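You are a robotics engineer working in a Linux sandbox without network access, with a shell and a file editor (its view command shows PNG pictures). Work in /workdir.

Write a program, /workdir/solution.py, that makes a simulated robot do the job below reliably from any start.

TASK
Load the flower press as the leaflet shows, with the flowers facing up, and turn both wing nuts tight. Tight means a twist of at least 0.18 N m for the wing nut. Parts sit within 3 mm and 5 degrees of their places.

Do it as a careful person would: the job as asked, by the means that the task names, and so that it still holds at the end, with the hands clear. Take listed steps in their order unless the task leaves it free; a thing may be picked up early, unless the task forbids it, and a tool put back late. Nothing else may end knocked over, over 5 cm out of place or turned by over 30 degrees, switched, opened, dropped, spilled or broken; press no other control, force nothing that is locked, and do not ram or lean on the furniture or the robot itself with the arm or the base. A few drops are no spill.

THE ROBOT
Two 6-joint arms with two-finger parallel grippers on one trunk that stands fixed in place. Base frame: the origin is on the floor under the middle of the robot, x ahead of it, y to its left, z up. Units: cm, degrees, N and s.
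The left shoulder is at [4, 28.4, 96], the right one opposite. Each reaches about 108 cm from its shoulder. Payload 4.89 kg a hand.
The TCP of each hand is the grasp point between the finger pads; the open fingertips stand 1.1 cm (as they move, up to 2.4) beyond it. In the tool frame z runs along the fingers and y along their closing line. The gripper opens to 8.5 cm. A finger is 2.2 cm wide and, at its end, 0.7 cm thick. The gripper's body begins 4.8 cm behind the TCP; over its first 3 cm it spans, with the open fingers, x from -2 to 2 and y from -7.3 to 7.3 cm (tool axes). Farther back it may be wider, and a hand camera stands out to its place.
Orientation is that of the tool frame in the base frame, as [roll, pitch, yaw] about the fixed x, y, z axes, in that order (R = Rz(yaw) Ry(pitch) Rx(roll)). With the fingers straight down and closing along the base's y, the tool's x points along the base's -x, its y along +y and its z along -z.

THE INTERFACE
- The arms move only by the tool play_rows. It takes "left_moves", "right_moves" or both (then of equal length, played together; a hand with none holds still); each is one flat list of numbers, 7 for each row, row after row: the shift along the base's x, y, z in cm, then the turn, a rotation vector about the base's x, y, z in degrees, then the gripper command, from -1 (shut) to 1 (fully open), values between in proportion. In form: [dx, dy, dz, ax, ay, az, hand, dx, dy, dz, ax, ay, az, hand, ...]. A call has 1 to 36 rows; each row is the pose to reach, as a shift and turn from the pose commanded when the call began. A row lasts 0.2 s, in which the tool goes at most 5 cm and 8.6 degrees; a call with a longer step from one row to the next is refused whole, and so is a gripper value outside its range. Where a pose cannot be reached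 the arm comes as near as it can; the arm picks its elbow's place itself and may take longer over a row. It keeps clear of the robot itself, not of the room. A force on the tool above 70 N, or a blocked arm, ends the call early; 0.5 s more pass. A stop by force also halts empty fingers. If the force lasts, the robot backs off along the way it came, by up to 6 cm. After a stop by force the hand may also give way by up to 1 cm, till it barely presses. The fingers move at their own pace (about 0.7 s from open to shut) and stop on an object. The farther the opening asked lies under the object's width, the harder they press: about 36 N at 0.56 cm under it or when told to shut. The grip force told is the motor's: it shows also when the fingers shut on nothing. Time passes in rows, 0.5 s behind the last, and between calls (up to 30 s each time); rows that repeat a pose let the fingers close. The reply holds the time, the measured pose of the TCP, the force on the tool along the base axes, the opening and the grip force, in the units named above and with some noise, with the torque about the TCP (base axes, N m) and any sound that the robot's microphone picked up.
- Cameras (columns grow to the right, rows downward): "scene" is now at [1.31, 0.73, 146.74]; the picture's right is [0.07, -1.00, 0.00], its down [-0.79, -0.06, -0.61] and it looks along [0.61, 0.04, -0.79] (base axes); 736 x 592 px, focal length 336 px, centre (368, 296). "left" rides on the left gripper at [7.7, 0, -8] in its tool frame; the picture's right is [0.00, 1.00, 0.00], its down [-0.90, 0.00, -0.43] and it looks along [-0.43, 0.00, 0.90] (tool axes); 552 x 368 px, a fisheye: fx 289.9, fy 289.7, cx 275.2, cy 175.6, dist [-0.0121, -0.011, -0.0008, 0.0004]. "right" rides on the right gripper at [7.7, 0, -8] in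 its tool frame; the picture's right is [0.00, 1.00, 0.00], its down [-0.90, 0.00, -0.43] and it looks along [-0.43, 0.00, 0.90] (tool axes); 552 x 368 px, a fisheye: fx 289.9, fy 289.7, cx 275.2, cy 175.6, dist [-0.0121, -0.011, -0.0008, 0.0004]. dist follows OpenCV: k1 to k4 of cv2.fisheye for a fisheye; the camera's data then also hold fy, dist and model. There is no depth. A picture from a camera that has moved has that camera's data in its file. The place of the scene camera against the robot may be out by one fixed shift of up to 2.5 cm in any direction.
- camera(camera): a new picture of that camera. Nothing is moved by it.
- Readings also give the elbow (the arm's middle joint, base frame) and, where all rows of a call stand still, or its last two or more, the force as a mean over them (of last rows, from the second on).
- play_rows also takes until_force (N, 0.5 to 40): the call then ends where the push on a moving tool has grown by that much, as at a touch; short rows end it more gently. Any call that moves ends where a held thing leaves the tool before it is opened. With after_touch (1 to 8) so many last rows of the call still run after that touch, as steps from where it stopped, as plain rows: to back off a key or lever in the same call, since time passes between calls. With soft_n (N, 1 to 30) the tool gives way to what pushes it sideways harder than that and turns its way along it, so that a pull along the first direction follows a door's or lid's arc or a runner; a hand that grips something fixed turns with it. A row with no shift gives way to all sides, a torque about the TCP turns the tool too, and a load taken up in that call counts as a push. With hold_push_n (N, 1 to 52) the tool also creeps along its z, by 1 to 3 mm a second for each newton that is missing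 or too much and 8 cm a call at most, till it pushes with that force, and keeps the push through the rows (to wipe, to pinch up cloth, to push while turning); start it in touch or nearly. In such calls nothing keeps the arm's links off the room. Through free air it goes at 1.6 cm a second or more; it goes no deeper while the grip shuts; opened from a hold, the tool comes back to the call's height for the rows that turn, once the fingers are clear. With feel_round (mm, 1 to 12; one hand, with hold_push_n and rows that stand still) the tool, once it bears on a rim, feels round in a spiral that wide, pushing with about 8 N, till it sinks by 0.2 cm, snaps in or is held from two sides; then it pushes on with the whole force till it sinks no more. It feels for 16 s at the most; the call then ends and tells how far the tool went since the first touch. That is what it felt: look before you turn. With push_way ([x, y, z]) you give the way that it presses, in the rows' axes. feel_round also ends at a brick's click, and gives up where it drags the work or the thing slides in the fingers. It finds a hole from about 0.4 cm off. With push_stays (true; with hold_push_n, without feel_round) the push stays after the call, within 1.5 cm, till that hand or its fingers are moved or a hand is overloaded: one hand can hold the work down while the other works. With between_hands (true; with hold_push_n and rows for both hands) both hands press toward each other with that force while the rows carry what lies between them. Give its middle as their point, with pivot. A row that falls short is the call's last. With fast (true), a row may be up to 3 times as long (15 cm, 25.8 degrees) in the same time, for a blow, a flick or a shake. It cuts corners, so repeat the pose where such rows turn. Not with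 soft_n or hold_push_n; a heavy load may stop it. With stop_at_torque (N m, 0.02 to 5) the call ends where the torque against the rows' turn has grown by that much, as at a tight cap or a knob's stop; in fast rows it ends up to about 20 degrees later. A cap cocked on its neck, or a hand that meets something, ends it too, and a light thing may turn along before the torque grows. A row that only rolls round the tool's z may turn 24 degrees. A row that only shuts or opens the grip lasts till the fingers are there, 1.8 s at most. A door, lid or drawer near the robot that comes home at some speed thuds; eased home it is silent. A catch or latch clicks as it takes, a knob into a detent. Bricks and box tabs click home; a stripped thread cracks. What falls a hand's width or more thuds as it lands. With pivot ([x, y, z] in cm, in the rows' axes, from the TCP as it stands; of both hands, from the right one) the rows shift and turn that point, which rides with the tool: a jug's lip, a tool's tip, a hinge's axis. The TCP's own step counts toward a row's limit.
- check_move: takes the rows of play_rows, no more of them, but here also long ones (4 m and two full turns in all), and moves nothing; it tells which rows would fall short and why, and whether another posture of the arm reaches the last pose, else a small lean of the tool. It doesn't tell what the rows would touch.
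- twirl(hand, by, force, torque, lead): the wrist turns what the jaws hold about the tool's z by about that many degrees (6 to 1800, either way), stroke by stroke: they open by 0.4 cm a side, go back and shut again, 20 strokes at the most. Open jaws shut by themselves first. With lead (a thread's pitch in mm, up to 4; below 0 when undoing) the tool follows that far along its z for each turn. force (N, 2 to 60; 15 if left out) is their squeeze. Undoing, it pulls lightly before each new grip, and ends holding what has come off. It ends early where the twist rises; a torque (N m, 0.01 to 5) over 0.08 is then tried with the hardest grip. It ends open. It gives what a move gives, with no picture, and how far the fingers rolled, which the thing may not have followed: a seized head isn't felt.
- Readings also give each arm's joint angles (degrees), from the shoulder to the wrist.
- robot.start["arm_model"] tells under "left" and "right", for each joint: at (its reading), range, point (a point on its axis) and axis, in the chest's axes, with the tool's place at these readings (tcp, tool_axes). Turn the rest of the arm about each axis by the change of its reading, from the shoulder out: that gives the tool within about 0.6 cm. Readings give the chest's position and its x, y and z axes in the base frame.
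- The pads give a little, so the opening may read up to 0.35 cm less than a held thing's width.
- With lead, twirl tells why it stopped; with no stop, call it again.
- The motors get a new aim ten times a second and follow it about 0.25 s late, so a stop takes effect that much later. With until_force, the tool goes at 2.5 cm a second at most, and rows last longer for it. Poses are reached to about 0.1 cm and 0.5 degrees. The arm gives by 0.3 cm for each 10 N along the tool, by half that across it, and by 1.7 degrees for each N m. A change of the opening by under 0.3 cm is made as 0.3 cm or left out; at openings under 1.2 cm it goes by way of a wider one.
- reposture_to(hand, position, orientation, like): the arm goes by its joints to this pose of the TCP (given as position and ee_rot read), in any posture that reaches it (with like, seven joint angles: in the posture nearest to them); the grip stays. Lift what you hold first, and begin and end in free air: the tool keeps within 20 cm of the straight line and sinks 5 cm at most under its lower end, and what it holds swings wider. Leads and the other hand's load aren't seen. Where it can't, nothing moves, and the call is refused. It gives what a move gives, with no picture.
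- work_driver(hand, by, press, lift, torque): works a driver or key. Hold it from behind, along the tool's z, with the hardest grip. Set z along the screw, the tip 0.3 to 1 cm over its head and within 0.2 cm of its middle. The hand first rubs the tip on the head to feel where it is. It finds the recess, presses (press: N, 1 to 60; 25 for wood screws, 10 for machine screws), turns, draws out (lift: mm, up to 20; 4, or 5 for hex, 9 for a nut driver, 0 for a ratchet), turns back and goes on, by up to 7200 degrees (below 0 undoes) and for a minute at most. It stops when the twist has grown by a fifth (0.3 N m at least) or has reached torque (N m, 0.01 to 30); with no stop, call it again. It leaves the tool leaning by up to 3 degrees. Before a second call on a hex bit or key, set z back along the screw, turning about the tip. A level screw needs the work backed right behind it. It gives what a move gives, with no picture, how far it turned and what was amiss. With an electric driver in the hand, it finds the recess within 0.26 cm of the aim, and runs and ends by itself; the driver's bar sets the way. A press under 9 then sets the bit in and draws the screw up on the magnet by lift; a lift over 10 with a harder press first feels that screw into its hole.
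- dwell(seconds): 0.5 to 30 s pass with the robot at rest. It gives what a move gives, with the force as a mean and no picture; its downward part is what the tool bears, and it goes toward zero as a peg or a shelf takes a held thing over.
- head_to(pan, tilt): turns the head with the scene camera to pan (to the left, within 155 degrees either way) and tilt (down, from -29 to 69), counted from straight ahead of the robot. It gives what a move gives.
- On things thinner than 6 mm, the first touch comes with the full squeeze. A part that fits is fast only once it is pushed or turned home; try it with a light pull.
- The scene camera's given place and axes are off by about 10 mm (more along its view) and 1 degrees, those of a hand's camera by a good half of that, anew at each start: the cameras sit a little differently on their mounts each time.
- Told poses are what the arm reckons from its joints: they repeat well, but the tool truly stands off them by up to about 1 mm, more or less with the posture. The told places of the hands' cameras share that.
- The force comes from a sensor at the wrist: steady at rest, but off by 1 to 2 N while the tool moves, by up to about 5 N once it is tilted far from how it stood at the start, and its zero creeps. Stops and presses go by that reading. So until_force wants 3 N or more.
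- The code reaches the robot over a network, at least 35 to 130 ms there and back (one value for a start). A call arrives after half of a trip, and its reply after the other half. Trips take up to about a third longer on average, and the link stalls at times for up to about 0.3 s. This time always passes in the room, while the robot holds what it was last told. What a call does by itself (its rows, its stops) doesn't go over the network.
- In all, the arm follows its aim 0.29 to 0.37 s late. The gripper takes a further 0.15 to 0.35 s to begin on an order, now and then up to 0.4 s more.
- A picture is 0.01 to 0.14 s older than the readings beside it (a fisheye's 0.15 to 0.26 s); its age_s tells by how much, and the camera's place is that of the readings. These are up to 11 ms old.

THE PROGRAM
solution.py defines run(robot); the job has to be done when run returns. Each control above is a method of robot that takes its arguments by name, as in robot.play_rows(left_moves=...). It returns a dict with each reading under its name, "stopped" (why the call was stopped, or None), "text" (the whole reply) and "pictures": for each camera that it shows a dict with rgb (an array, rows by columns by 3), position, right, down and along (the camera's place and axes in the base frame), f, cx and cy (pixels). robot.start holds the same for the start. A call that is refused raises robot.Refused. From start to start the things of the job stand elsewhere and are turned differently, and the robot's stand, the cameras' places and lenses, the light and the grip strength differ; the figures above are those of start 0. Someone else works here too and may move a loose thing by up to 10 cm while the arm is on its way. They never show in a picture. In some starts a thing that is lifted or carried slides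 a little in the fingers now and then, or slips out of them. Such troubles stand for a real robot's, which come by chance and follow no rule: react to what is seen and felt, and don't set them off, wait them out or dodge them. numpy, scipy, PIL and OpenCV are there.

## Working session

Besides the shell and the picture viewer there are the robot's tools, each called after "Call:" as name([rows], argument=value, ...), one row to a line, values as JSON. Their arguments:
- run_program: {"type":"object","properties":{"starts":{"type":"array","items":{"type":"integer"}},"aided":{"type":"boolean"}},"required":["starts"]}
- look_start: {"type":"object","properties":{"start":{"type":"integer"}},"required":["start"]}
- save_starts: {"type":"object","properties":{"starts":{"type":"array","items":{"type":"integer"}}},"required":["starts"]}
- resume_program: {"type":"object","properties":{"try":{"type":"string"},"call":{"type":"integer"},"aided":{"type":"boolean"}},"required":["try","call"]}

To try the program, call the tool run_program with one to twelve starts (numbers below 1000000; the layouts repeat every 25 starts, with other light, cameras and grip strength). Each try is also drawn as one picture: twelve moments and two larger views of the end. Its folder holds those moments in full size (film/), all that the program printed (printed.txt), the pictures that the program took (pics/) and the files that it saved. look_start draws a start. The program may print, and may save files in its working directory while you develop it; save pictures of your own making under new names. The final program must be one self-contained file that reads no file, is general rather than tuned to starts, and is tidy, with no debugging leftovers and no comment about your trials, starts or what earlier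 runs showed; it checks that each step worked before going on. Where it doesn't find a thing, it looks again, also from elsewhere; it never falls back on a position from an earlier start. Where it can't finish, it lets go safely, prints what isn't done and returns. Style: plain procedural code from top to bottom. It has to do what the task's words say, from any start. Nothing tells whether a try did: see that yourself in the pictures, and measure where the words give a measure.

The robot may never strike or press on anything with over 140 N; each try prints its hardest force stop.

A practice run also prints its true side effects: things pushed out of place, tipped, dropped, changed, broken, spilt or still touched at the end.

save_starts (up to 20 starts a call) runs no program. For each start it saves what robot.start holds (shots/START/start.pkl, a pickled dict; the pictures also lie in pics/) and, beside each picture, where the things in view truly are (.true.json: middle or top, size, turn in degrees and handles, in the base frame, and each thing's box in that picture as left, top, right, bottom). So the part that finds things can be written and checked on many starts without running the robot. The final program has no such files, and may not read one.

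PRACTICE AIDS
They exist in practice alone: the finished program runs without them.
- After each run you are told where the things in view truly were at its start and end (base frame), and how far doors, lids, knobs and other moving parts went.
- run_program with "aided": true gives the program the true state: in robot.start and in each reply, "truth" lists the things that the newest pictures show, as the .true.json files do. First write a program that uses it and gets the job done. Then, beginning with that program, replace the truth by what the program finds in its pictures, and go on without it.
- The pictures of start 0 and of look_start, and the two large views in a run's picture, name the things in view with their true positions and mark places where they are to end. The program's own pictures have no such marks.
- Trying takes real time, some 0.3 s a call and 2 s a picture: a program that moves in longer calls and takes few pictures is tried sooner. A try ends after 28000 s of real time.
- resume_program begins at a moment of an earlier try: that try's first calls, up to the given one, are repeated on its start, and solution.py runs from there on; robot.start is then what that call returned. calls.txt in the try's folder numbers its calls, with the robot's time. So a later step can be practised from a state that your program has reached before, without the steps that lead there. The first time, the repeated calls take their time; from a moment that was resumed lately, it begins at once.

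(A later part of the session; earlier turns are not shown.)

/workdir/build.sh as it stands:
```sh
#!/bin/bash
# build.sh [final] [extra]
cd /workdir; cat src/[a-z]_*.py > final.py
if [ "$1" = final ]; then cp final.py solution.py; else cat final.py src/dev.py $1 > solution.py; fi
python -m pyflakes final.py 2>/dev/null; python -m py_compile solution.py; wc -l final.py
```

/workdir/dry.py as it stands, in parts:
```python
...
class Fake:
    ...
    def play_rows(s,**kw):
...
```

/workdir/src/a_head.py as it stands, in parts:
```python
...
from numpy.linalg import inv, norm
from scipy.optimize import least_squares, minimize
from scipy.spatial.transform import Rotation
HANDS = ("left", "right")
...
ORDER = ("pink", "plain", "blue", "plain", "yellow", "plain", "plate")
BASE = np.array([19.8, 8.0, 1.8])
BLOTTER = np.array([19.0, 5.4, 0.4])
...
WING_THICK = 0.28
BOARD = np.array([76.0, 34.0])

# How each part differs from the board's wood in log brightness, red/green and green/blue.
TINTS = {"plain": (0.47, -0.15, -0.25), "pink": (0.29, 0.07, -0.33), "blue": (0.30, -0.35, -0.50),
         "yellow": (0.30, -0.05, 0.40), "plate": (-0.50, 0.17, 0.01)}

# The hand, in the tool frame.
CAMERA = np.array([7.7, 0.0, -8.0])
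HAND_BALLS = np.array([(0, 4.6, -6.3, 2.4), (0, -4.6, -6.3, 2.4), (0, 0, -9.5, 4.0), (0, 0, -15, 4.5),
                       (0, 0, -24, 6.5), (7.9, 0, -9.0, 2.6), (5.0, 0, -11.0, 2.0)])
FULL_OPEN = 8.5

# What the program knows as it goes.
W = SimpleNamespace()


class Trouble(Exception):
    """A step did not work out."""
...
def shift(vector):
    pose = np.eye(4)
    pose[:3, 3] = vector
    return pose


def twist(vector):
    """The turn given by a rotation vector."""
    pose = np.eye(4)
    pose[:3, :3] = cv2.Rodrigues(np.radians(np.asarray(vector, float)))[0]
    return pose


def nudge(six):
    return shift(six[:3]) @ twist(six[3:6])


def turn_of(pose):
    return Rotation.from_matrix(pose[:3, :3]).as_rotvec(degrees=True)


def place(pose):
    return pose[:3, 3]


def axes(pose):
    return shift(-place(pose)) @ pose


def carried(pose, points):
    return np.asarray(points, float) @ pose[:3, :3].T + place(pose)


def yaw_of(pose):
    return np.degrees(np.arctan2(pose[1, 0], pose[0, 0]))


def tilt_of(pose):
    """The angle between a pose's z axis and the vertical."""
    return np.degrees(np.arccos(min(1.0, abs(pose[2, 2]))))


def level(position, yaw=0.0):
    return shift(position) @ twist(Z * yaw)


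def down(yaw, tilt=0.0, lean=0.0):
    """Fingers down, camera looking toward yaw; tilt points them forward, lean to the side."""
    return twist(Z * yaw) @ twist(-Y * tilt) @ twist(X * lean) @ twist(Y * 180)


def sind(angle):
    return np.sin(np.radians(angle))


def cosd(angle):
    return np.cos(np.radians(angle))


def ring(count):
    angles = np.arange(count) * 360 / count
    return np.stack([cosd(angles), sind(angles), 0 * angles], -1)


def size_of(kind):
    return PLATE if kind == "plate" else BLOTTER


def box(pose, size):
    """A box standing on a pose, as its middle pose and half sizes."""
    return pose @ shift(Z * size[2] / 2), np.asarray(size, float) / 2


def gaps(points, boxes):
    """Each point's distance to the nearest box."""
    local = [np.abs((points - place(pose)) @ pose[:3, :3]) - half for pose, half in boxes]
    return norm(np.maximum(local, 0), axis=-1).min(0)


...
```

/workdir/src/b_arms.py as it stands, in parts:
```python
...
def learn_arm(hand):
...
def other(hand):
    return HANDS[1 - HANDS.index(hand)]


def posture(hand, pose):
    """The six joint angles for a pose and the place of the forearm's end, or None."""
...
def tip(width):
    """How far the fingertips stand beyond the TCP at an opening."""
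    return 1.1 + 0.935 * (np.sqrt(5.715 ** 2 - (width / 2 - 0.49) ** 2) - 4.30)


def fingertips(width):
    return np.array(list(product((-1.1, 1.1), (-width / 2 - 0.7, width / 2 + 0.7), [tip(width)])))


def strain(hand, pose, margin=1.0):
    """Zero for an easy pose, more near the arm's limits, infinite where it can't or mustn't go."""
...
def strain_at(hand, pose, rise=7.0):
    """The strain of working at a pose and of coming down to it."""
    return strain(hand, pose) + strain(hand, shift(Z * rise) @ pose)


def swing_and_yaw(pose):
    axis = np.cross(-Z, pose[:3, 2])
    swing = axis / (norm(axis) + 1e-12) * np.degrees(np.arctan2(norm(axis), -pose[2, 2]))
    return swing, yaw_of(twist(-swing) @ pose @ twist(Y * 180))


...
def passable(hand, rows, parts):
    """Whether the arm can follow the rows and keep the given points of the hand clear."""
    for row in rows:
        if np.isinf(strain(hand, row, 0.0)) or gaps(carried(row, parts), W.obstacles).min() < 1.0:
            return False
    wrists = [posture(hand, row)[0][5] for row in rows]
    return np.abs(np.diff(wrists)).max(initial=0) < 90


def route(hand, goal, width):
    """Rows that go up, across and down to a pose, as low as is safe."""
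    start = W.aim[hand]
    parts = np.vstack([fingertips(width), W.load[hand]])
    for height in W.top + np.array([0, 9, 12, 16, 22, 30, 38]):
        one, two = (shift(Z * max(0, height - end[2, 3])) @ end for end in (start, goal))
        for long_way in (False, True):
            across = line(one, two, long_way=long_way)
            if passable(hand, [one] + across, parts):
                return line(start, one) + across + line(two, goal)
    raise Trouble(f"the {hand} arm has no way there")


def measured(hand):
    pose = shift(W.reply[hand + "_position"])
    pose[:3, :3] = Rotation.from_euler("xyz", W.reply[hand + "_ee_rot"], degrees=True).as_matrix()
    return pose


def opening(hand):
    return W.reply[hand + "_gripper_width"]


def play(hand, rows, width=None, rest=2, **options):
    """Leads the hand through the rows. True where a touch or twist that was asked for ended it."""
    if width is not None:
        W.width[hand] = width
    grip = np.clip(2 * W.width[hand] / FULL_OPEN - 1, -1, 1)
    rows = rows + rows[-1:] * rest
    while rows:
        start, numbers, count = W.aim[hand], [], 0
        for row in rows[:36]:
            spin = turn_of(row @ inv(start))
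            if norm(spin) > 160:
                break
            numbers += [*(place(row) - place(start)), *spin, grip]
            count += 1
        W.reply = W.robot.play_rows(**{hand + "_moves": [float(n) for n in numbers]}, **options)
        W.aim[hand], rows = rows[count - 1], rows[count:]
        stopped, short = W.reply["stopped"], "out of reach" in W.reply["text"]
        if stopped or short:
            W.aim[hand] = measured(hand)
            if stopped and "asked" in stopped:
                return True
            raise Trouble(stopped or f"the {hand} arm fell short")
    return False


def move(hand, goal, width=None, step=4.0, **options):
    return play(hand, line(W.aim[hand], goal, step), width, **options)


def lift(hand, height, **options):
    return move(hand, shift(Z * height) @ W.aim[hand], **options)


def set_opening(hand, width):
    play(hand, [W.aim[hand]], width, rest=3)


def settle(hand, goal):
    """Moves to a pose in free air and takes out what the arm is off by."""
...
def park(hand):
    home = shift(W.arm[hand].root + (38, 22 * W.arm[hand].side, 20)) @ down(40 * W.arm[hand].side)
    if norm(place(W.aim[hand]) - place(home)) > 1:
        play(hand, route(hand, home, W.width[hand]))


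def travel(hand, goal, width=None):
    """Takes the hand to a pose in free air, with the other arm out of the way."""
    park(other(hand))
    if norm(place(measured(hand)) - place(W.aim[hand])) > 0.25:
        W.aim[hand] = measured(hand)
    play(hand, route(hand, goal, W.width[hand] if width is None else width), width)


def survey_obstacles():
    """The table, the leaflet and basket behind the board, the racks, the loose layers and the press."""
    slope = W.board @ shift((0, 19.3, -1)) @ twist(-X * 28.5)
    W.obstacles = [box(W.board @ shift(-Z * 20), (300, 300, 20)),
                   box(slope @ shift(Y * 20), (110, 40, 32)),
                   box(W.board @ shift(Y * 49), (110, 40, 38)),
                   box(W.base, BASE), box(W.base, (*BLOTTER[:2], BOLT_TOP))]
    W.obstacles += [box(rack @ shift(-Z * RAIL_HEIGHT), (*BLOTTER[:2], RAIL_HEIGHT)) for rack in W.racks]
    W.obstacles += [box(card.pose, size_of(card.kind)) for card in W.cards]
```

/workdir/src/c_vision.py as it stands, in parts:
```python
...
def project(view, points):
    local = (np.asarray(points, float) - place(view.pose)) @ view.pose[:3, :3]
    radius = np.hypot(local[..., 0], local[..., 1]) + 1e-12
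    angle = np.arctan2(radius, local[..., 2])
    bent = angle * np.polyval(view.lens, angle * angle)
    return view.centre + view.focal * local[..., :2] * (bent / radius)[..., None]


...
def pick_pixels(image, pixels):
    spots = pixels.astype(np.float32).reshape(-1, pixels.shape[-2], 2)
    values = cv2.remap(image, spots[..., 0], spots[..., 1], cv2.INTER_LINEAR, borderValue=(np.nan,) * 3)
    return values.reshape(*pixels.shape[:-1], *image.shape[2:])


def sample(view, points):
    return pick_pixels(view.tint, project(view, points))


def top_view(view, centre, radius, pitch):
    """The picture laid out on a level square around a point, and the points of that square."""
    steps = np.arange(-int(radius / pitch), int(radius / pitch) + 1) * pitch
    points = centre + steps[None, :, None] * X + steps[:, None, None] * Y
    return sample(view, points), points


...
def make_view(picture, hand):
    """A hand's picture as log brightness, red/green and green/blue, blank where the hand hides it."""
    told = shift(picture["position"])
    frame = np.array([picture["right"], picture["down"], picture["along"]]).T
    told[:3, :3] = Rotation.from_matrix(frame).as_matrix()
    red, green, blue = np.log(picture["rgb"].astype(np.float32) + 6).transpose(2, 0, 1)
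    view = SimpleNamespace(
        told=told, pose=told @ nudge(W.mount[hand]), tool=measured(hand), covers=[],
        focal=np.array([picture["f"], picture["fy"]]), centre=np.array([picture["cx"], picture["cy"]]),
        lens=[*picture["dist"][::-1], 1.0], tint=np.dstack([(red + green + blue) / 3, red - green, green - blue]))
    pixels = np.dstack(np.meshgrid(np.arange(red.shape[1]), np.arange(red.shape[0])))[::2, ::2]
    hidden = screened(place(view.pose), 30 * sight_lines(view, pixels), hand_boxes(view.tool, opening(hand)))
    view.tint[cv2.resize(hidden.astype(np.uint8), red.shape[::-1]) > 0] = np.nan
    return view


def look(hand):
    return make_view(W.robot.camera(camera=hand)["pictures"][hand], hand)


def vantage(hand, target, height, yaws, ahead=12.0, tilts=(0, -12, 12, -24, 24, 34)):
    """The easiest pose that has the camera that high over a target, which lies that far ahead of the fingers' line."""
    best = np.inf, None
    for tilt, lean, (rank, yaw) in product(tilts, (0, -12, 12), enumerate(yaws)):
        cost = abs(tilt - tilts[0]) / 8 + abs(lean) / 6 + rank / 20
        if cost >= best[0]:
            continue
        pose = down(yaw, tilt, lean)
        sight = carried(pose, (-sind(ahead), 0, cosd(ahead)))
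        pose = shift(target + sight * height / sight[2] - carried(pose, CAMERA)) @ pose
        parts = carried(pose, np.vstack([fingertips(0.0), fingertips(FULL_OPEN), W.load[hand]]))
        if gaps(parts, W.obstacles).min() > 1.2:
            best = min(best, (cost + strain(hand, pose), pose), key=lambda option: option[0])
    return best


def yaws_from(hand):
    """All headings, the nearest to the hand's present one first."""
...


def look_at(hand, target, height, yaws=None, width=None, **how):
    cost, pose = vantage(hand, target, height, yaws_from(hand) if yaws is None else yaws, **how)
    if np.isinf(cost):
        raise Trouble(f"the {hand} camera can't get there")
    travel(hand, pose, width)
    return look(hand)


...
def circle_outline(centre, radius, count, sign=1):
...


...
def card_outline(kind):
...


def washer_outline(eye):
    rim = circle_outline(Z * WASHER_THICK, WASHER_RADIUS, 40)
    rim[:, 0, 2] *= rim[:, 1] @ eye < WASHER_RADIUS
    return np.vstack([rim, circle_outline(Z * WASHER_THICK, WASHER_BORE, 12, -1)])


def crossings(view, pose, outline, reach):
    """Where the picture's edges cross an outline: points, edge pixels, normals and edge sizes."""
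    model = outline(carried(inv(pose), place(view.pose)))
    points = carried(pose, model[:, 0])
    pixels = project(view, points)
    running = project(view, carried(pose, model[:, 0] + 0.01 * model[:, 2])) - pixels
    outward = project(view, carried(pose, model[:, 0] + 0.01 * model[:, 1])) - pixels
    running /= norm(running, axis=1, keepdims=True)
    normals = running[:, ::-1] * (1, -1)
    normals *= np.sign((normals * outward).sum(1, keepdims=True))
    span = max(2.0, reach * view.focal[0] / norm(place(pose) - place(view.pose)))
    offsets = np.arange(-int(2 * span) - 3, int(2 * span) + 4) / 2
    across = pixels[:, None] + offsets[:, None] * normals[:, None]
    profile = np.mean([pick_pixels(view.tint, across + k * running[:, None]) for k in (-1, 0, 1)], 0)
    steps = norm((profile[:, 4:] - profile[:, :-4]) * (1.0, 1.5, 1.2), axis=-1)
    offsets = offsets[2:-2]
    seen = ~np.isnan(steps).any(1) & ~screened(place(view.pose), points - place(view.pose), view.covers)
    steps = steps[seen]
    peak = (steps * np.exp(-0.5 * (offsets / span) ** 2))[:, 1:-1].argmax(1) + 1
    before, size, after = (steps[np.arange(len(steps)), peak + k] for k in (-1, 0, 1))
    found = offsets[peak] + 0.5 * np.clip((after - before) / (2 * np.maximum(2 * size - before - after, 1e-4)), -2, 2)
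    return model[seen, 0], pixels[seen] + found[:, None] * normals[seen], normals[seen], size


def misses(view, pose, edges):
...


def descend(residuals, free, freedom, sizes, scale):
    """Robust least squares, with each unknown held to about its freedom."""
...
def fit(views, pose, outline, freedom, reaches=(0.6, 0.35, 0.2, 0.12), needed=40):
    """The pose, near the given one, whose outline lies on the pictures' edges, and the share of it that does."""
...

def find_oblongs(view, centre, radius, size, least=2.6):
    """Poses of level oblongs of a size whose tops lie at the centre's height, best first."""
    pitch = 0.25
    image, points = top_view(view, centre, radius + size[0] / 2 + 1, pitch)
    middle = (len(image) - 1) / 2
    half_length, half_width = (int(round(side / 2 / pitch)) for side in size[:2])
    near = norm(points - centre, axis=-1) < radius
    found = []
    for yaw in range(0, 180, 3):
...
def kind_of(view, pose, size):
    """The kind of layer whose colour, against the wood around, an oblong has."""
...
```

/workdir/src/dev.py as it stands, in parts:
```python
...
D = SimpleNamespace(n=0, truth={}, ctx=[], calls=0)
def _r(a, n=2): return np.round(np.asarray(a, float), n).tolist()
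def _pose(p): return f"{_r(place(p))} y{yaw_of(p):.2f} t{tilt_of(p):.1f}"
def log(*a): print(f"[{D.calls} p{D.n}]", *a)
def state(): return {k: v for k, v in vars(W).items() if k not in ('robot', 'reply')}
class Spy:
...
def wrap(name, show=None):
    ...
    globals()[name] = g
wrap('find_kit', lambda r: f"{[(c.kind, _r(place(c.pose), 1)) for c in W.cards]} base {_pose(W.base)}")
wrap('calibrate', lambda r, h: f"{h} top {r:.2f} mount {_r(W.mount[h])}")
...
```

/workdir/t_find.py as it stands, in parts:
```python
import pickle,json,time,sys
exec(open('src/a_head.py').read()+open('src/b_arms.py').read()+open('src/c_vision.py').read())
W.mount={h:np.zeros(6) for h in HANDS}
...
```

View /workdir/m.png

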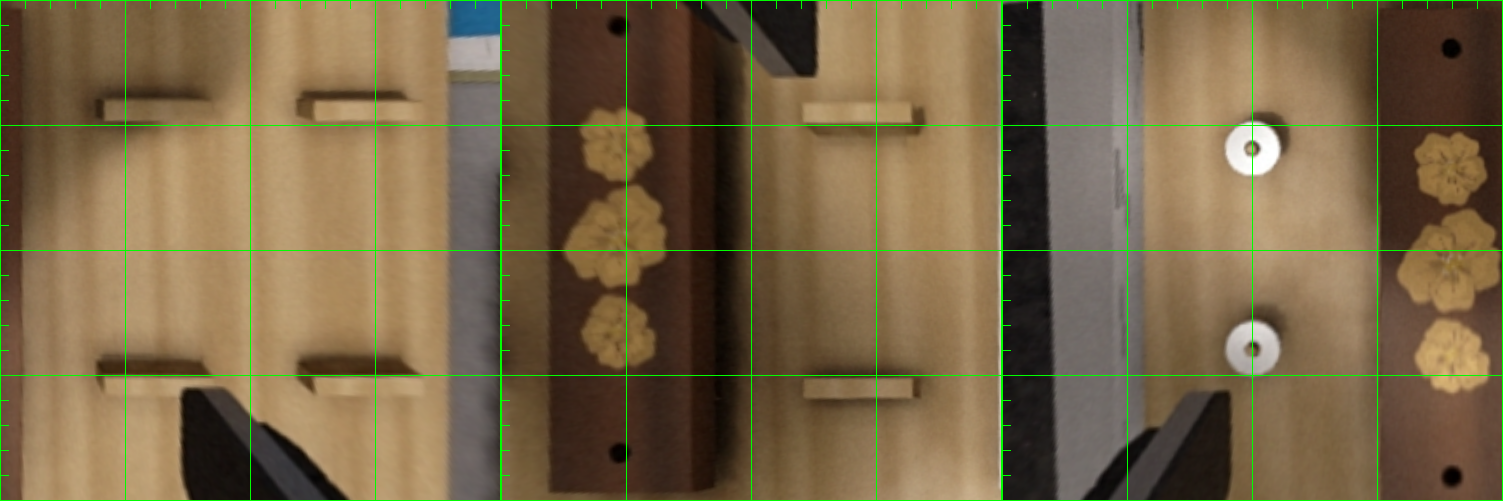

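View /workdir/m2.png

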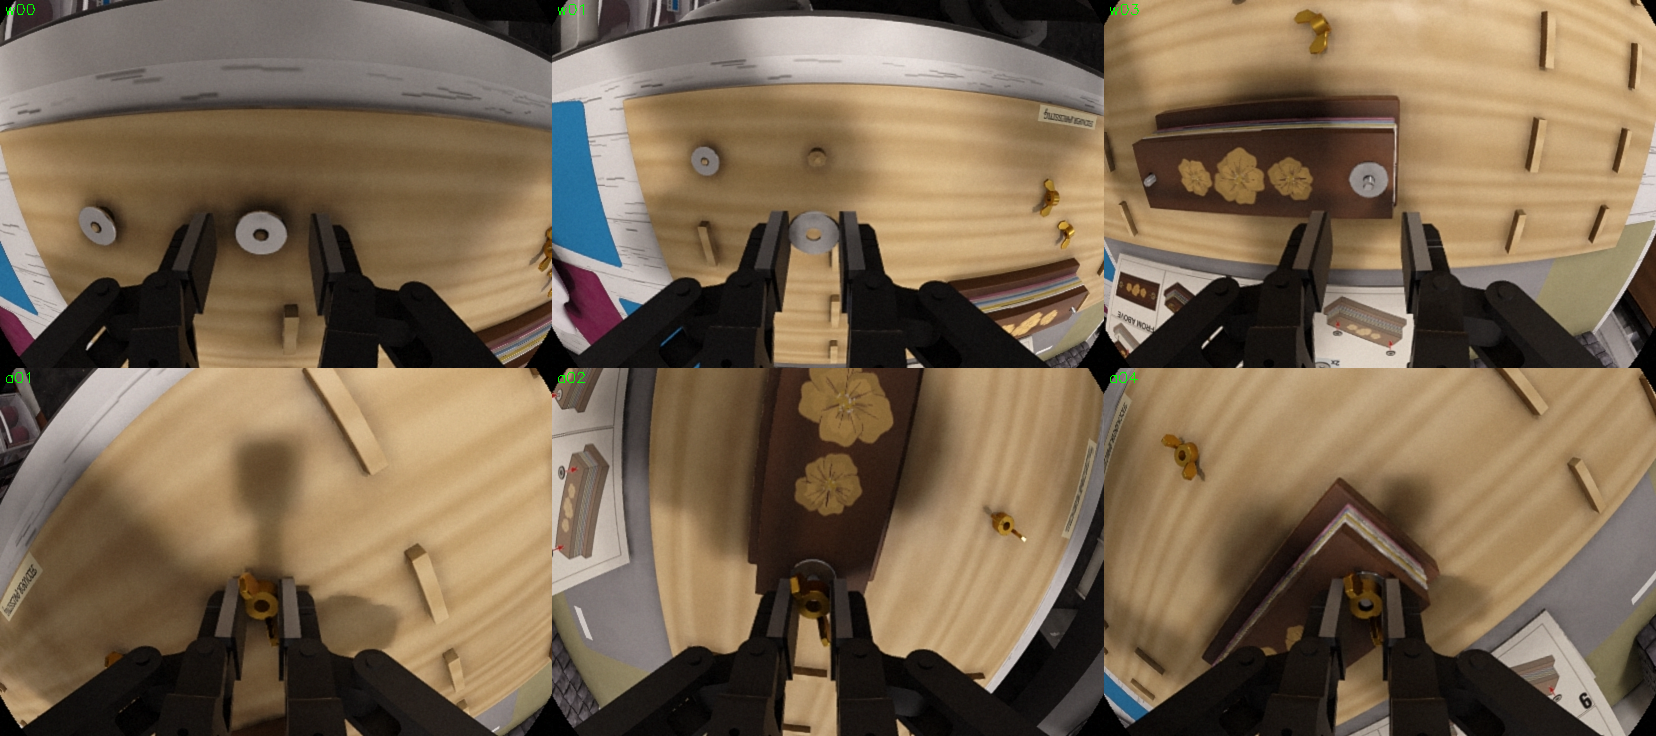

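```bash
cd /workdir; cp -r src src_v1; python - <<'E'
s=open('src/a_head.py').read()
s=s.replace("from scipy.optimize import least_squares, minimize","from scipy.optimize import minimize")
i=s.index("BASE = np.array"); j=s.index("# How each part differs")
s=s[:i]+'''BOARD = np.array([76.0, 34.0])
RAIL, RAIL_X = np.array([0.8, 4.4, 1.0]), 5.5
BASE = np.array([19.8, 8.0, 1.8])
BOLT_X, BOLT_TOP, HOLE_RADIUS = 8.0, 6.3, 0.37
BLOTTER = np.array([19.0, 5.4, 0.4])
PLATE = np.array([19.0, 5.4, 1.2])
WASHER, WASHER_BORE = np.array([2.2, 2.2, 0.2]), 0.32
NUT, PITCH = np.array([3.6, 1.5, 1.9]), 0.1
HUB_RADIUS, HUB_FLATS, HUB_HEIGHT = 0.75, 1.39, 0.9
WING = np.array([(0.7, 0.25), (1.6, 0.75), (1.8, 1.4), (1.45, 1.87), (1.05, 1.8), (0.6, 0.9)])
WING_THICK, WING_WIDTH = 0.28, 1.0
SIDES = (-1, 1)

# The twist to tighten to, in N m: well above the 0.18 asked, and below what would turn the whole press.
TIGHT = 0.40

'''+s[j:]
s=s.replace('''FULL_OPEN = 8.5
''','''FULL_OPEN = 8.5
GIVE = 0.03  # cm for each newton along the tool
''')
s=s.replace('''def size_of(kind):
    return PLATE if kind == "plate" else BLOTTER
''','''def about(point, angle):
    """The turn about the vertical through a point."""
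    return level(point, angle) @ shift(-np.asarray(point))


def cheapest(options):
    return min(options, key=lambda option: option[0])


def size_of(kind):
    return {"plate": PLATE, "washer": WASHER, "nut": NUT}.get(kind, BLOTTER)


def nut_pieces():
    """The corners of the nut's eight-sided hub and of its two wings."""
    hub = np.vstack([HUB_RADIUS * ring(8), HUB_RADIUS * ring(8) + Z * HUB_HEIGHT])
    return [hub] + [np.array([(side * x, y * WING_THICK / 2, z) for x, z in WING for y in SIDES]) for side in SIDES]


def shape_of(kind):
    """Points that span a part."""
    if kind == "nut":
        return np.vstack(nut_pieces())
    return np.array(list(product(np.linspace(-0.5, 0.5, 9), (-0.5, 0, 0.5), (0, 1)))) * size_of(kind)
''')
open('src/a_head.py','w').write(s)

s=open('src/b_arms.py').read()
s=s.replace('''def fingertips(width):
    return np.array(list(product((-1.1, 1.1), (-width / 2 - 0.7, width / 2 + 0.7), [tip(width)])))
''','''def fingers(width):
    """Points on the fingers and their links at an opening, in the tool frame."""
    profile = ((1.1, 0.0, 0.0), (1.1, 0.7, 0.0), (1.1, 1.1, 1.2), (1.1, 1.4, 2.6), (1.9, 3.0, 4.6))
    return np.array([(along * half, side * (width / 2 + out), tip(width) - back)
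                     for (half, out, back), along, side in product(profile, (-1, 0, 1), SIDES)])


def load(hand):
    """Points on what a hand holds, in the tool frame."""
    if W.held is None or hand != W.worker:
        return np.zeros((0, 3))
    return carried(W.held.grip, shape_of(W.held.kind))
''')
s=s.replace('''    for row in rows:
        if np.isinf(strain(hand, row, 0.0)) or gaps(carried(row, parts), W.obstacles).min() < 1.0:
            return False
''','''    points = np.array([carried(row, parts) for row in rows])
    points = np.vstack([points, (points[1:] + points[:-1]) / 2]).reshape(-1, 3)
    if gaps(points, W.obstacles).min() < 1.0 or any(np.isinf(strain(hand, row, 0.0)) for row in rows):
        return False
''')
s=s.replace("parts = np.vstack([fingertips(width), W.load[hand]])","parts = np.vstack([fingers(width), fingers(W.width[hand]), load(hand)])")
s=s.replace('''        W.reply = W.robot.play_rows(**{hand + "_moves": [float(n) for n in numbers]}, **options)
        W.aim[hand], rows = rows[count - 1], rows[count:]
''','''        try:
            W.reply = W.robot.play_rows(**{hand + "_moves": [float(n) for n in numbers]}, **options)
        except W.robot.Refused as refusal:
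            raise Trouble(f"a move was refused: {refusal}") from None
        W.aim[hand], rows = rows[count - 1], rows[count:]
        if "hold_push_n" in options:
            creep = Z * (measured(hand)[2, 3] - GIVE * options["hold_push_n"] - W.aim[hand][2, 3])
            W.aim[hand], *rows = [shift(creep) @ row for row in [W.aim[hand]] + rows]
''')
s=s.replace('''    park(other(hand))
    if norm''','''    park(other(hand))
    W.worker = hand
    if norm''')
i=s.index("def survey_obstacles():")
s=s[:i]+'''def loose(*kinds):
    return [thing for thing in W.loose if thing.kind in kinds]


def forget(thing):
    W.loose = [one for one in W.loose if one is not thing]
    survey_obstacles()


def stack_height():
    return BASE[2] + sum(size_of(kind)[2] for kind in W.stack)


def bolt(side, height):
    """The point on a bolt's axis at a height above the board."""
    return carried(W.base, (side * BOLT_X, 0, height))


def things_on_board(but=None):
    """Boxes for the press, the racks' rails, the washers' pegs and the loose parts."""
    boxes = [box(W.base, BASE), box(W.base, (*BLOTTER[:2], stack_height()))]
    boxes += [box(shift(bolt(side, 0)), (0.6, 0.6, BOLT_TOP)) for side in SIDES]
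    boxes += [box(shift(bolt(side, BOLT_TOP - 1)), (NUT[0], NUT[0], NUT[2] + 1)) for side in W.nuts]
    boxes += [box(rack @ shift((side * RAIL_X, 0, -RAIL[2])), RAIL) for rack in W.racks for side in SIDES]
    boxes += [box(shift(peg), (1.2, 1.2, 1.2)) for peg in W.pegs]
    return boxes + [box(thing.pose, size_of(thing.kind)) for thing in W.loose if thing is not but]


def survey_obstacles():
    """What the arms keep clear of: the table, the leaflet and basket behind the board, and what is on it."""
    slope = W.board @ shift((0, 19.3, -1)) @ twist(-X * 28.5)
    W.obstacles = [box(W.board @ shift(-Z * 20), (300, 300, 20)), box(slope @ shift(Y * 20), (110, 40, 32)),
                   box(W.board @ shift(Y * 49), (110, 40, 38)), box(W.base, (*BLOTTER[:2], BOLT_TOP))]
    W.obstacles += things_on_board()


'''
open('src/b_arms.py','w').write(s)

s=open('src/c_vision.py').read()
s=s.replace("np.vstack([fingertips(0.0), fingertips(FULL_OPEN), W.load[hand]])","np.vstack([fingers(0.0), fingers(FULL_OPEN), load(hand)])")
s=s.replace("best = min(best, (cost + strain(hand, pose), pose), key=lambda option: option[0])","best = cheapest([best, (cost + strain(hand, pose), pose)])")
s=s.replace('''    cost, pose = vantage(hand, target, height, yaws_from(hand) if yaws is None else yaws, **how)
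    if np.isinf(cost):
        raise Trouble(f"the {hand} camera can't get there")
    travel(hand, pose, width)
    return look(hand)
''','''    """Takes a picture of a target from about that high, or from higher where the hand has no room."""
    for rise in (0, 3, 7):
        cost, pose = vantage(hand, target, height + rise, yaws_from(hand) if yaws is None else yaws, **how)
        if np.isfinite(cost):
            travel(hand, pose, width)
            return look(hand)
    raise Trouble(f"the {hand} camera can't get there")


def look_round(hand, target, yaw, turns):
    """Close pictures of a small thing from several sides."""
    views = []
    for turn in turns:
        with suppress(Trouble):
            views.append(look_at(hand, target, 14, yaw + turn + np.array([0, 25, -25, 50, -50]), FULL_OPEN, ahead=27))
    if len(views) < 2:
        raise Trouble(f"the {hand} camera can't get round it")
    return views


def nearer_hand(target):
    return min(HANDS, key=lambda hand: vantage(hand, target, 22, yaws_from(hand))[0] + 0.5 * (hand != W.worker))
''')
i=s.index("def washer_outline"); j=s.index("def crossings")
s=s[:i]+'''def washer_outline(eye):
    rim = circle_outline(Z * WASHER[2], WASHER[0] / 2, 48)
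    rim[:, 0, 2] *= rim[:, 1] @ eye < WASHER[0] / 2
    return rim


'''+s[j:]
s=s.replace('''def find_oblongs(''','''def best_fit(views, guesses, outline, freedom, **how):
    """The best of the fits from several first guesses."""
    best = guesses[0], -1.0
    for guess in guesses:
        best = max(best, fit(views, guess, outline, freedom, **how), key=lambda found: found[1])
        if best[1] > 0.9:
            break
    return best


def find_oblongs(''')
open('src/c_vision.py','w').write(s)
s=open('src/a_head.py').read()
s=s.replace("WASHER, WASHER_BORE = np.array([2.2, 2.2, 0.2]), 0.32","WASHER = np.array([2.2, 2.2, 0.2])")
open('src/a_head.py','w').write(s)
E
cat > src/c_vision2.py <<'E'
# ---------------------------------------------------------------- washers and nuts in pictures

def wood_tint(view):
    """The board's green/blue in a picture."""
    spots = np.array(list(product(np.linspace(-0.45, 0.45, 40), np.linspace(-0.45, 0.45, 20), [0]))) * (*BOARD, 0)
    values = sample(view, carried(W.board, spots))[:, 2]
    return np.nanmedian(values) if np.isfinite(values).any() else np.nan


def goldness(view, tint):
    """1 for the nuts' brass, -1 for anything else, 0 where nothing is seen."""
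    return np.nan_to_num(np.clip((tint[..., 2] - wood_tint(view) - 0.3) / 0.15, -1, 1))


def nut_spots(view, centre, radius):
    """The middles of brass patches that are about as large as a nut."""
    pitch = 0.15
    image, points = top_view(view, centre, radius, pitch)
    gold = cv2.morphologyEx((goldness(view, image) > 0).astype(np.uint8), cv2.MORPH_CLOSE, np.ones((4, 4)))
    count, labels, stats, _ = cv2.connectedComponentsWithStats(gold)
    return [points[labels == label].mean(0) for label in range(1, count)
            if 1.3 < stats[label, 4] * pitch ** 2 < 11 and stats[label, 2:4].max() * pitch < 7.5]


def washer_spots(view, centre, radius):
    """The middles of grey discs as large as a washer."""
    pitch = 0.15
    image, points = top_view(view, centre, radius, pitch)
    image = cv2.blur(np.nan_to_num(image - (0, 0, wood_tint(view))).astype(np.float32), (2, 2))
    inside, outside = (np.array([np.roll(image, np.rint(way[:2] * reach / pitch).astype(int), (0, 1))
                                 for way in ring(12)]) for reach in (0.8, 1.45))
    steps = (inside - outside) * np.float32((0.4, 1.5, 1.5))
    heading = steps.sum(0)
    heading /= norm(heading, axis=-1, keepdims=True) + 1e-6
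    score = np.tanh((steps * heading).sum(-1) / 0.15).mean(0) * (inside[..., 2].mean(0) < -0.12)
    spots = []
    for row, column in np.argwhere((score > 0.7) & (score == cv2.dilate(score, np.ones((15, 15), np.uint8)))):
        pose, share = fit([view], level(points[row, column]), washer_outline, (1, 1, 0.3, 0.1, 0.1, 0.01),
                          (0.3, 0.2, 0.12), needed=30)
        spots += [place(pose)] * bool(share > 0.8)
    return spots


def meeting_point(views, points, near):
    """Where the sight lines from the views to their points meet; near settles what they leave open."""
    matrix, vector = 0.01 * np.eye(3), 0.01 * near
    for view, point in zip(views, points):
        along = (point - place(view.pose)) / norm(point - place(view.pose))
        across = np.eye(3) - np.outer(along, along)
        matrix, vector = matrix + across, vector + across @ point
    return np.linalg.solve(matrix, vector)


def pinpoint(views, spots_in, near):
    """The place of the small thing that is nearest to a point in all views, or None."""
    points = []
    for view in views:
        spots = spots_in(view, near, 6)
        if not spots:
            return None
        points.append(min(spots, key=lambda spot: norm(spot - near)))
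    return meeting_point(views, points, near)


def nut_windows(views, centre, zoom=3):
    """Enlarged cuts of the views round a point, as goldness."""
    windows = []
    for view in views:
        half = 2.9 * view.focal[0] / norm(centre - place(view.pose))
        corner, steps = project(view, centre) - half, np.arange(0, 2 * half, 1 / zoom)
        gold = goldness(view, pick_pixels(view.tint, corner + np.dstack(np.meshgrid(steps, steps))))
        windows.append((view, corner, zoom, gold.astype(np.float32), np.maximum(gold, 0).sum() + 1))
    return windows


def nut_overlap(windows, pose, pieces=nut_pieces()):
    """How well a nut at a pose covers the brass in the windows and nothing else; 1 at best."""
    shares = []
    for view, corner, zoom, gold, area in windows:
        mask = np.zeros(gold.shape, np.uint8)
        for piece in pieces:
            pixels = (project(view, carried(pose, piece)) - corner) * zoom * 16
            cv2.fillConvexPoly(mask, cv2.convexHull(pixels.astype(np.int32)), 1, shift=4)
        shares.append(cv2.mean(gold, mask)[0] * cv2.countNonZero(mask) / area)
    return np.mean(shares)


def refine_nut(windows, pose, freedom):
    """The pose near the given one, within about the freedom, that matches the windows best, and how well."""
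    def moved(free):
        six = np.zeros(6)
        six[used] = free * freedom[used]
        return shift(six[:3]) @ shift(middle) @ twist(six[3:]) @ shift(-middle) @ pose

    freedom, middle = np.array(freedom, float), carried(pose, Z * HUB_RADIUS)
    used = np.flatnonzero(freedom)
    simplex = 0.6 * np.vstack([np.zeros(len(used)), np.eye(len(used))])
    best = minimize(lambda free: 0.003 * free @ free - nut_overlap(windows, moved(free)), simplex[0], method="Nelder-Mead",
                    options={"initial_simplex": simplex, "xatol": 0.03, "fatol": 0.002, "maxfev": 300})
    return moved(best.x), nut_overlap(windows, moved(best.x))


def nut_pose(views, centre):
    """The pose of the nut at a point, standing or lying, and how well it matches the views."""
    windows = nut_windows(views, centre)
    attitudes = [twist(Z * yaw) for yaw in range(0, 180, 15)]
    attitudes += [twist(Z * yaw) @ twist(X * 90) @ twist(Z * roll) for yaw in range(0, 360, 15) for roll in (-19, 0, 19)]
    guesses = sorted((shift(centre) @ attitude @ shift(-Z * 0.8) for attitude in attitudes),
                     key=lambda pose: -nut_overlap(windows, pose))
    guesses = guesses[:3] + [next(pose for pose in guesses if (tilt_of(pose) < 45) == upright) for upright in (True, False)]
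    pose, _ = max((refine_nut(windows, pose, (0.25, 0.25, 0.25, 12, 12, 15)) for pose in guesses), key=lambda found: found[1])
    if pose[2, 2] > cosd(15):
        return refine_nut(windows, level(place(pose), yaw_of(pose)), (0.15, 0.15, 0.15, 0, 0, 8))
    pose = pose @ twist(Z * 180 * (pose[2, 1] < 0))
    return refine_nut(windows, pose, (0.15, 0.15, 0.15, 8, 8, 8))


E
mv src/c_vision2.py src/d_small.py; mv src/d_survey.py src/e_survey.py; mv src/e_layers.py src/g_layers.py; ls src
```

```text
a_head.py
b_arms.py
c_vision.py
d_small.py
dev.py
e_survey.py
g_layers.py
z_run.py
```

```bash
cd /workdir; cat > src/e_survey.py <<'E'
# ---------------------------------------------------------------- finding the kit

def cards_in(view, centre, radius):
    """The layers that a picture shows around a point, with their tops at about that point's height."""
    cards = []
    for pose in find_oblongs(view, centre, radius, BLOTTER):
        kind = kind_of(view, pose, BLOTTER)
        if kind:
            guesses = [pose @ shift(X * along) for along in (0, 0.9, -0.9)]
            pose, share = best_fit([view], guesses, card_outline(kind), (2, 2, 0.8, 2, 2, 5), needed=100)
            if share > 0.88 and kind_of(view, pose, size_of(kind)) == kind:
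                sight = place(pose) - place(view.pose)
                cards.append(SimpleNamespace(kind=kind, pose=pose, lost=False, merit=-sight[2] / norm(sight) ** 2))
    return cards


def fit_base(view, pose, height_freedom=0.1):
    """Fits the base's outline, as far as the layers on it and a held part leave it in sight."""
    for reaches in ((0.6, 0.35), (0.2, 0.12)):
        view.covers = [box(pose, (BLOTTER[0] + 0.3, BLOTTER[1] + 0.4, stack_height()))] if W.stack else []
        if W.held is not None:
            view.covers.append(box(view.tool @ W.held.grip @ shift(-Z * 0.2), size_of(W.held.kind) + 0.4))
        pose, share = fit([view], pose, base_outline, (2, 2, height_freedom, 0.02, 0.02, 5), reaches, needed=24)
    view.covers = []
    return level(place(pose), yaw_of(pose)), share


def base_in(view, centre, radius):
    """The pose of the press's base, if a picture shows it around a point."""
    for pose in find_oblongs(view, centre * (1, 1, 0) + Z * (W.top + BASE[2]), radius, BASE, least=2.2):
        pose, share = fit_base(view, pose, 0.8)
        if share > 0.9 and (W.stack or kind_of(view, pose, BASE) == "plate"):
            return pose
    return None


def note_kit(view, centre, radius=45):
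    """Adds what a picture shows to what is known; of two sightings of one thing, the closer counts."""
    for card in cards_in(view, centre * (1, 1, 0) + Z * (W.top + RAIL[2] + BLOTTER[2]), radius):
        same = [known for known in W.loose if norm(place(known.pose) - place(card.pose)) < 6]
        if all(card.merit > known.merit for known in same):
            W.loose = [known for known in W.loose if all(known is not one for one in same)] + [card]
    base = base_in(view, centre, radius)
    W.base = W.base if base is None else base


def facing(pose):
    """The same oblong's pose with its y axis pointing away from the robot."""
    return pose if pose[:2, 1] @ place(pose)[:2] > 0 else pose @ twist(Z * 180)


def find_kit():
    """Looks from high up, from more and more places, till the base and all layers are seen; gives the views."""
    scene = W.robot.start["pictures"]["scene"]
    eye, along = np.array(scene["position"]), np.array(scene["along"])
    centre = eye + along * (W.top - eye[2]) / min(along[2], -0.5)
    views = [make_view(W.robot.start["pictures"][hand], hand) for hand in HANDS]
    for W.top in W.top + np.array([0, -4, 4, -8, 8, 0]):
        for view in views:
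            note_kit(view, centre)
        if W.loose:
            break
    for count, (side, ahead) in enumerate([(20, 0), (0, 12), (0, -12), (32, -10), (32, 10), (10, 20)]):
        for hand in HANDS:
            yaw = yaw_of(facing(W.loose[0].pose)) if W.loose else -90 - 30 * count
            target = carried(level(centre, yaw), (-side * W.arm[hand].side, ahead, 0))
            with suppress(Trouble):
                views.append(look_at(hand, target, 40, yaw + 90 + np.array([0, 30, -30]), FULL_OPEN))
                note_kit(views[-1], centre)
        if W.base is not None and all(len(loose(kind)) >= ORDER.count(kind) for kind in ORDER):
            return views
    raise Trouble("not all parts of the press are in sight")


def lay_out_board():
    """The layers' racks fill the board's corners: that gives the board's place."""
    cards = [card for kind in set(ORDER)
             for card in sorted(loose(kind), key=lambda card: -card.merit)[:ORDER.count(kind)]]
    heading = np.degrees(np.angle(sum(np.exp(2j * np.radians(yaw_of(card.pose))) for card in cards))) / 2
    spots = carried(twist(-Z * heading), [place(card.pose) for card in cards])
    middle = carried(twist(Z * heading), (spots.min(0) + spots.max(0)) / 2)
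    W.board = facing(level((*middle[:2], W.top), heading))
    for card in cards:
        yaw = yaw_of(card.pose) + 180 * (card.pose[:3, 0] @ W.board[:3, 0] < 0)
        card.pose = level((*place(card.pose)[:2], W.top + RAIL[2]), yaw)
    W.base = level((*place(W.base)[:2], W.top), yaw_of(W.base))
    W.loose, W.racks = cards, [card.pose for card in cards]
    survey_obstacles()


def adjust(hand, seen):
    """Fits the camera's seat on its hand and the layers' poses together to the edges seen."""
    def residuals(trial):
        for view, _, _ in seen:
            view.pose = view.told @ nudge(trial[1:7])
        poses = {index: W.loose[index].pose @ nudge(trial[7 + 6 * rank:]) for rank, index in enumerate(used)}
        return trial[0] + np.concatenate([misses(view, poses[index], edges) for view, index, edges in seen])

    used = sorted({index for _, index, _ in seen})
    freedom = np.array([0.3, 0.5, 0.5, 0.5, 0.6, 0.6, 0.6] + [2, 2, 2, 0.1, 0.1, 3] * len(used))
    free = np.concatenate([[0], W.mount[hand], np.zeros(6 * len(used))])
    for scale in (8.0, 2.0, 0.7):
        free = descend(residuals, free, freedom, np.concatenate([edges[3] for _, _, edges in seen]), scale)
    W.mount[hand] = free[1:7]
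    for rank, index in enumerate(used):
        W.loose[index].pose = W.loose[index].pose @ nudge(free[7 + 6 * rank:])
    return [W.loose[index] for index in used]


def cards_seen(hand, views, centre):
    """The edges of the known layers around a point in each of the views."""
    seen = []
    for view in views:
        view.pose = view.told @ nudge(W.mount[hand])
        found = cards_in(view, centre + Z * BLOTTER[2], 14)
        for index, card in enumerate(W.loose):
            if norm(place(card.pose) - centre) < 12:
                same = [one.pose for one in found if norm(place(one.pose) - place(card.pose)) < 3.5]
                guess = shift(place(same[0])) @ axes(card.pose) if same else card.pose
                pose, share = fit([view], guess, card_outline(card.kind), (2, 2, 1, 2, 2, 3), needed=90)
                if share > 0.9:
                    seen.append((view, index, crossings(view, pose, card_outline(card.kind), 0.12)))
    return seen


def calibrate(hand):
    """Finds how a camera sits on its hand from views of some layers in many poses; gives the board's height."""
    def discomfort(card):
        return (abs(norm((place(card.pose) - W.arm[hand].root)[:2]) - 55)
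                + 1.5 * abs(carried(inv(W.board), place(card.pose))[1] + 3) + 30 * (card.kind == "plate"))

    for card in sorted(W.loose, key=discomfort)[:4]:
        centre, views = place(card.pose), []
        heading = np.degrees(np.arctan2(*(centre - W.arm[hand].root)[1::-1]))
        for yaw, tilt, height in ((140, -22, 17), (90, 14, 20), (45, -24, 24), (0, 18, 17), (0, -20, 15),
                                  (-45, 0, 22), (-90, -24, 16), (-140, 12, 22)):
            with suppress(Trouble):
                views.append(look_at(hand, centre, height, heading + yaw + np.array([0, 20, -20]), FULL_OPEN,
                                     ahead=18, tilts=(tilt, 0)))
        for enough in (2, 3, 6):
            seen = cards_seen(hand, views, centre)
            if len({id(view) for view, _, _ in seen}) < enough:
                break
            used = adjust(hand, seen)
        else:
            return min(one.pose[2, 3] for one in used) - RAIL[2]
    raise Trouble(f"the {hand} camera could not be calibrated")


def survey():
    """Finds the board, the base and the layers, and calibrates both hand cameras on them."""
    views = find_kit()
    lay_out_board()
    W.top = np.mean([calibrate(hand) for hand in HANDS])
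    for card in W.loose:
        card.merit /= 2
    for view in views:
        view.pose = view.told @ nudge(W.mount[view.hand])
        note_kit(view, place(W.board))
    lay_out_board()


E
sed -i 's/told=told, pose=told @ nudge(W.mount\[hand\]), tool=measured(hand), covers=\[\],/hand=hand, told=told, pose=told @ nudge(W.mount[hand]), tool=measured(hand), covers=[],/' src/c_vision.py
cat > src/f_grip.py <<'E'
# ---------------------------------------------------------------- taking and placing

def holding(hand, width, tolerance=0.3):
    return abs(opening(hand) - width) < tolerance and W.reply[hand + "_gripper_force"] > 4


def underside(thing):
    return carried(thing.pose, shape_of(thing.kind))[:, 2].min()


def grip_cost(hand, thing, grasp, spread, rise=7.0):
    """How hard a grasp is for the arm, how tight for the open fingers, and whether it has failed before."""
    cost = strain_at(hand, grasp, rise)
    if np.isinf(cost):
        return cost
    standing = [(pose, half) for pose, half in things_on_board(but=thing)
                if pose[2, 3] + np.abs(pose[2, :3]) @ half > underside(thing) + 0.3]
    points = np.vstack([carried(grasp @ shift(-Z * back), fingers(spread)) for back in (0, 1.5, 3)])
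    room = gaps(points, standing).min() if standing else 1.0
    failed = sum(norm(place(grasp) - place(one)) < 1 and norm(turn_of(inv(one) @ grasp)) < 12 for one in W.missed)
    return cost + 3 * failed + 3 * max(0, 0.7 - room) if room > 0.15 else np.inf


def take(hand, thing, grasp, spread, width, approach=Z):
    """Comes in on a thing along a direction, grips it, checks that it is there and lifts it."""
    W.spread = spread
    W.missed.append(grasp)
    travel(hand, shift(approach * 3) @ grasp, spread)
    settle(hand, shift(approach * 2) @ grasp)
    if move(hand, grasp, step=0.3, until_force=4):
        if norm(place(measured(hand)) - place(grasp)) > 0.7:
            raise Trouble(f"the fingers met something on the way to the {thing.kind}")
        move(hand, shift(approach * (0.04 + tip(width) - tip(spread))) @ W.aim[hand])
    set_opening(hand, max(0.0, width - 0.8))
    if not holding(hand, width):
        raise Trouble(f"the fingers did not get hold of the {thing.kind}")
    W.missed.pop()
    short = place(inv(measured(hand)) @ grasp) * (1, 0, 1)
    thing.grip, thing.width, W.held = shift(short) @ inv(grasp) @ thing.pose, width, thing
    forget(thing)
    lift(hand, 3)
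    if not holding(hand, width):
        raise Trouble(f"the {thing.kind} has slipped out")


def let_go(hand, retreat=Z * 4):
    """Opens the hand and draws it back; what it held is a loose part again."""
    if W.held is not None:
        W.held.pose = measured(hand) @ W.held.grip
        W.loose.append(W.held)
        W.held = None
        survey_obstacles()
    set_opening(hand, max(W.spread, W.width[hand]))
    move(hand, shift(retreat) @ W.aim[hand])


def lower_onto(hand, goal, floor):
    """Lowers the held thing to its goal, or till the fingertips are just over the floor beside it."""
    pose = goal @ inv(W.held.grip)
    lowest = carried(pose, fingers(opening(hand)))[:, 2].min()
    if move(hand, shift(Z * max(0.03, floor + 0.12 - lowest)) @ pose, step=0.3, until_force=8):
        lift(hand, 0.1)


def free_places(kind, attitudes, but=None):
    """Clear places on the board for a part in the given attitudes, cheap where they are near the press's front."""
    wanted = np.array([np.clip(carried(inv(W.board), place(W.base))[0], -8, 8), -8, 0])
    spots = carried(W.board, list(product(np.arange(-33, 34, 3), np.arange(-12, 13, 3), [0])))
    clear = gaps(spots, things_on_board(but))
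    places = []
    for spot, room in zip(spots[clear > 3.5], clear[clear > 3.5]):
        cost = norm(carried(inv(W.board), spot) - wanted) / 12 + max(0, 7 - room) / 3
        places += [(cost, shift(spot - Z * carried(attitude, shape_of(kind))[:, 2].min()) @ attitude)
                   for attitude in attitudes]
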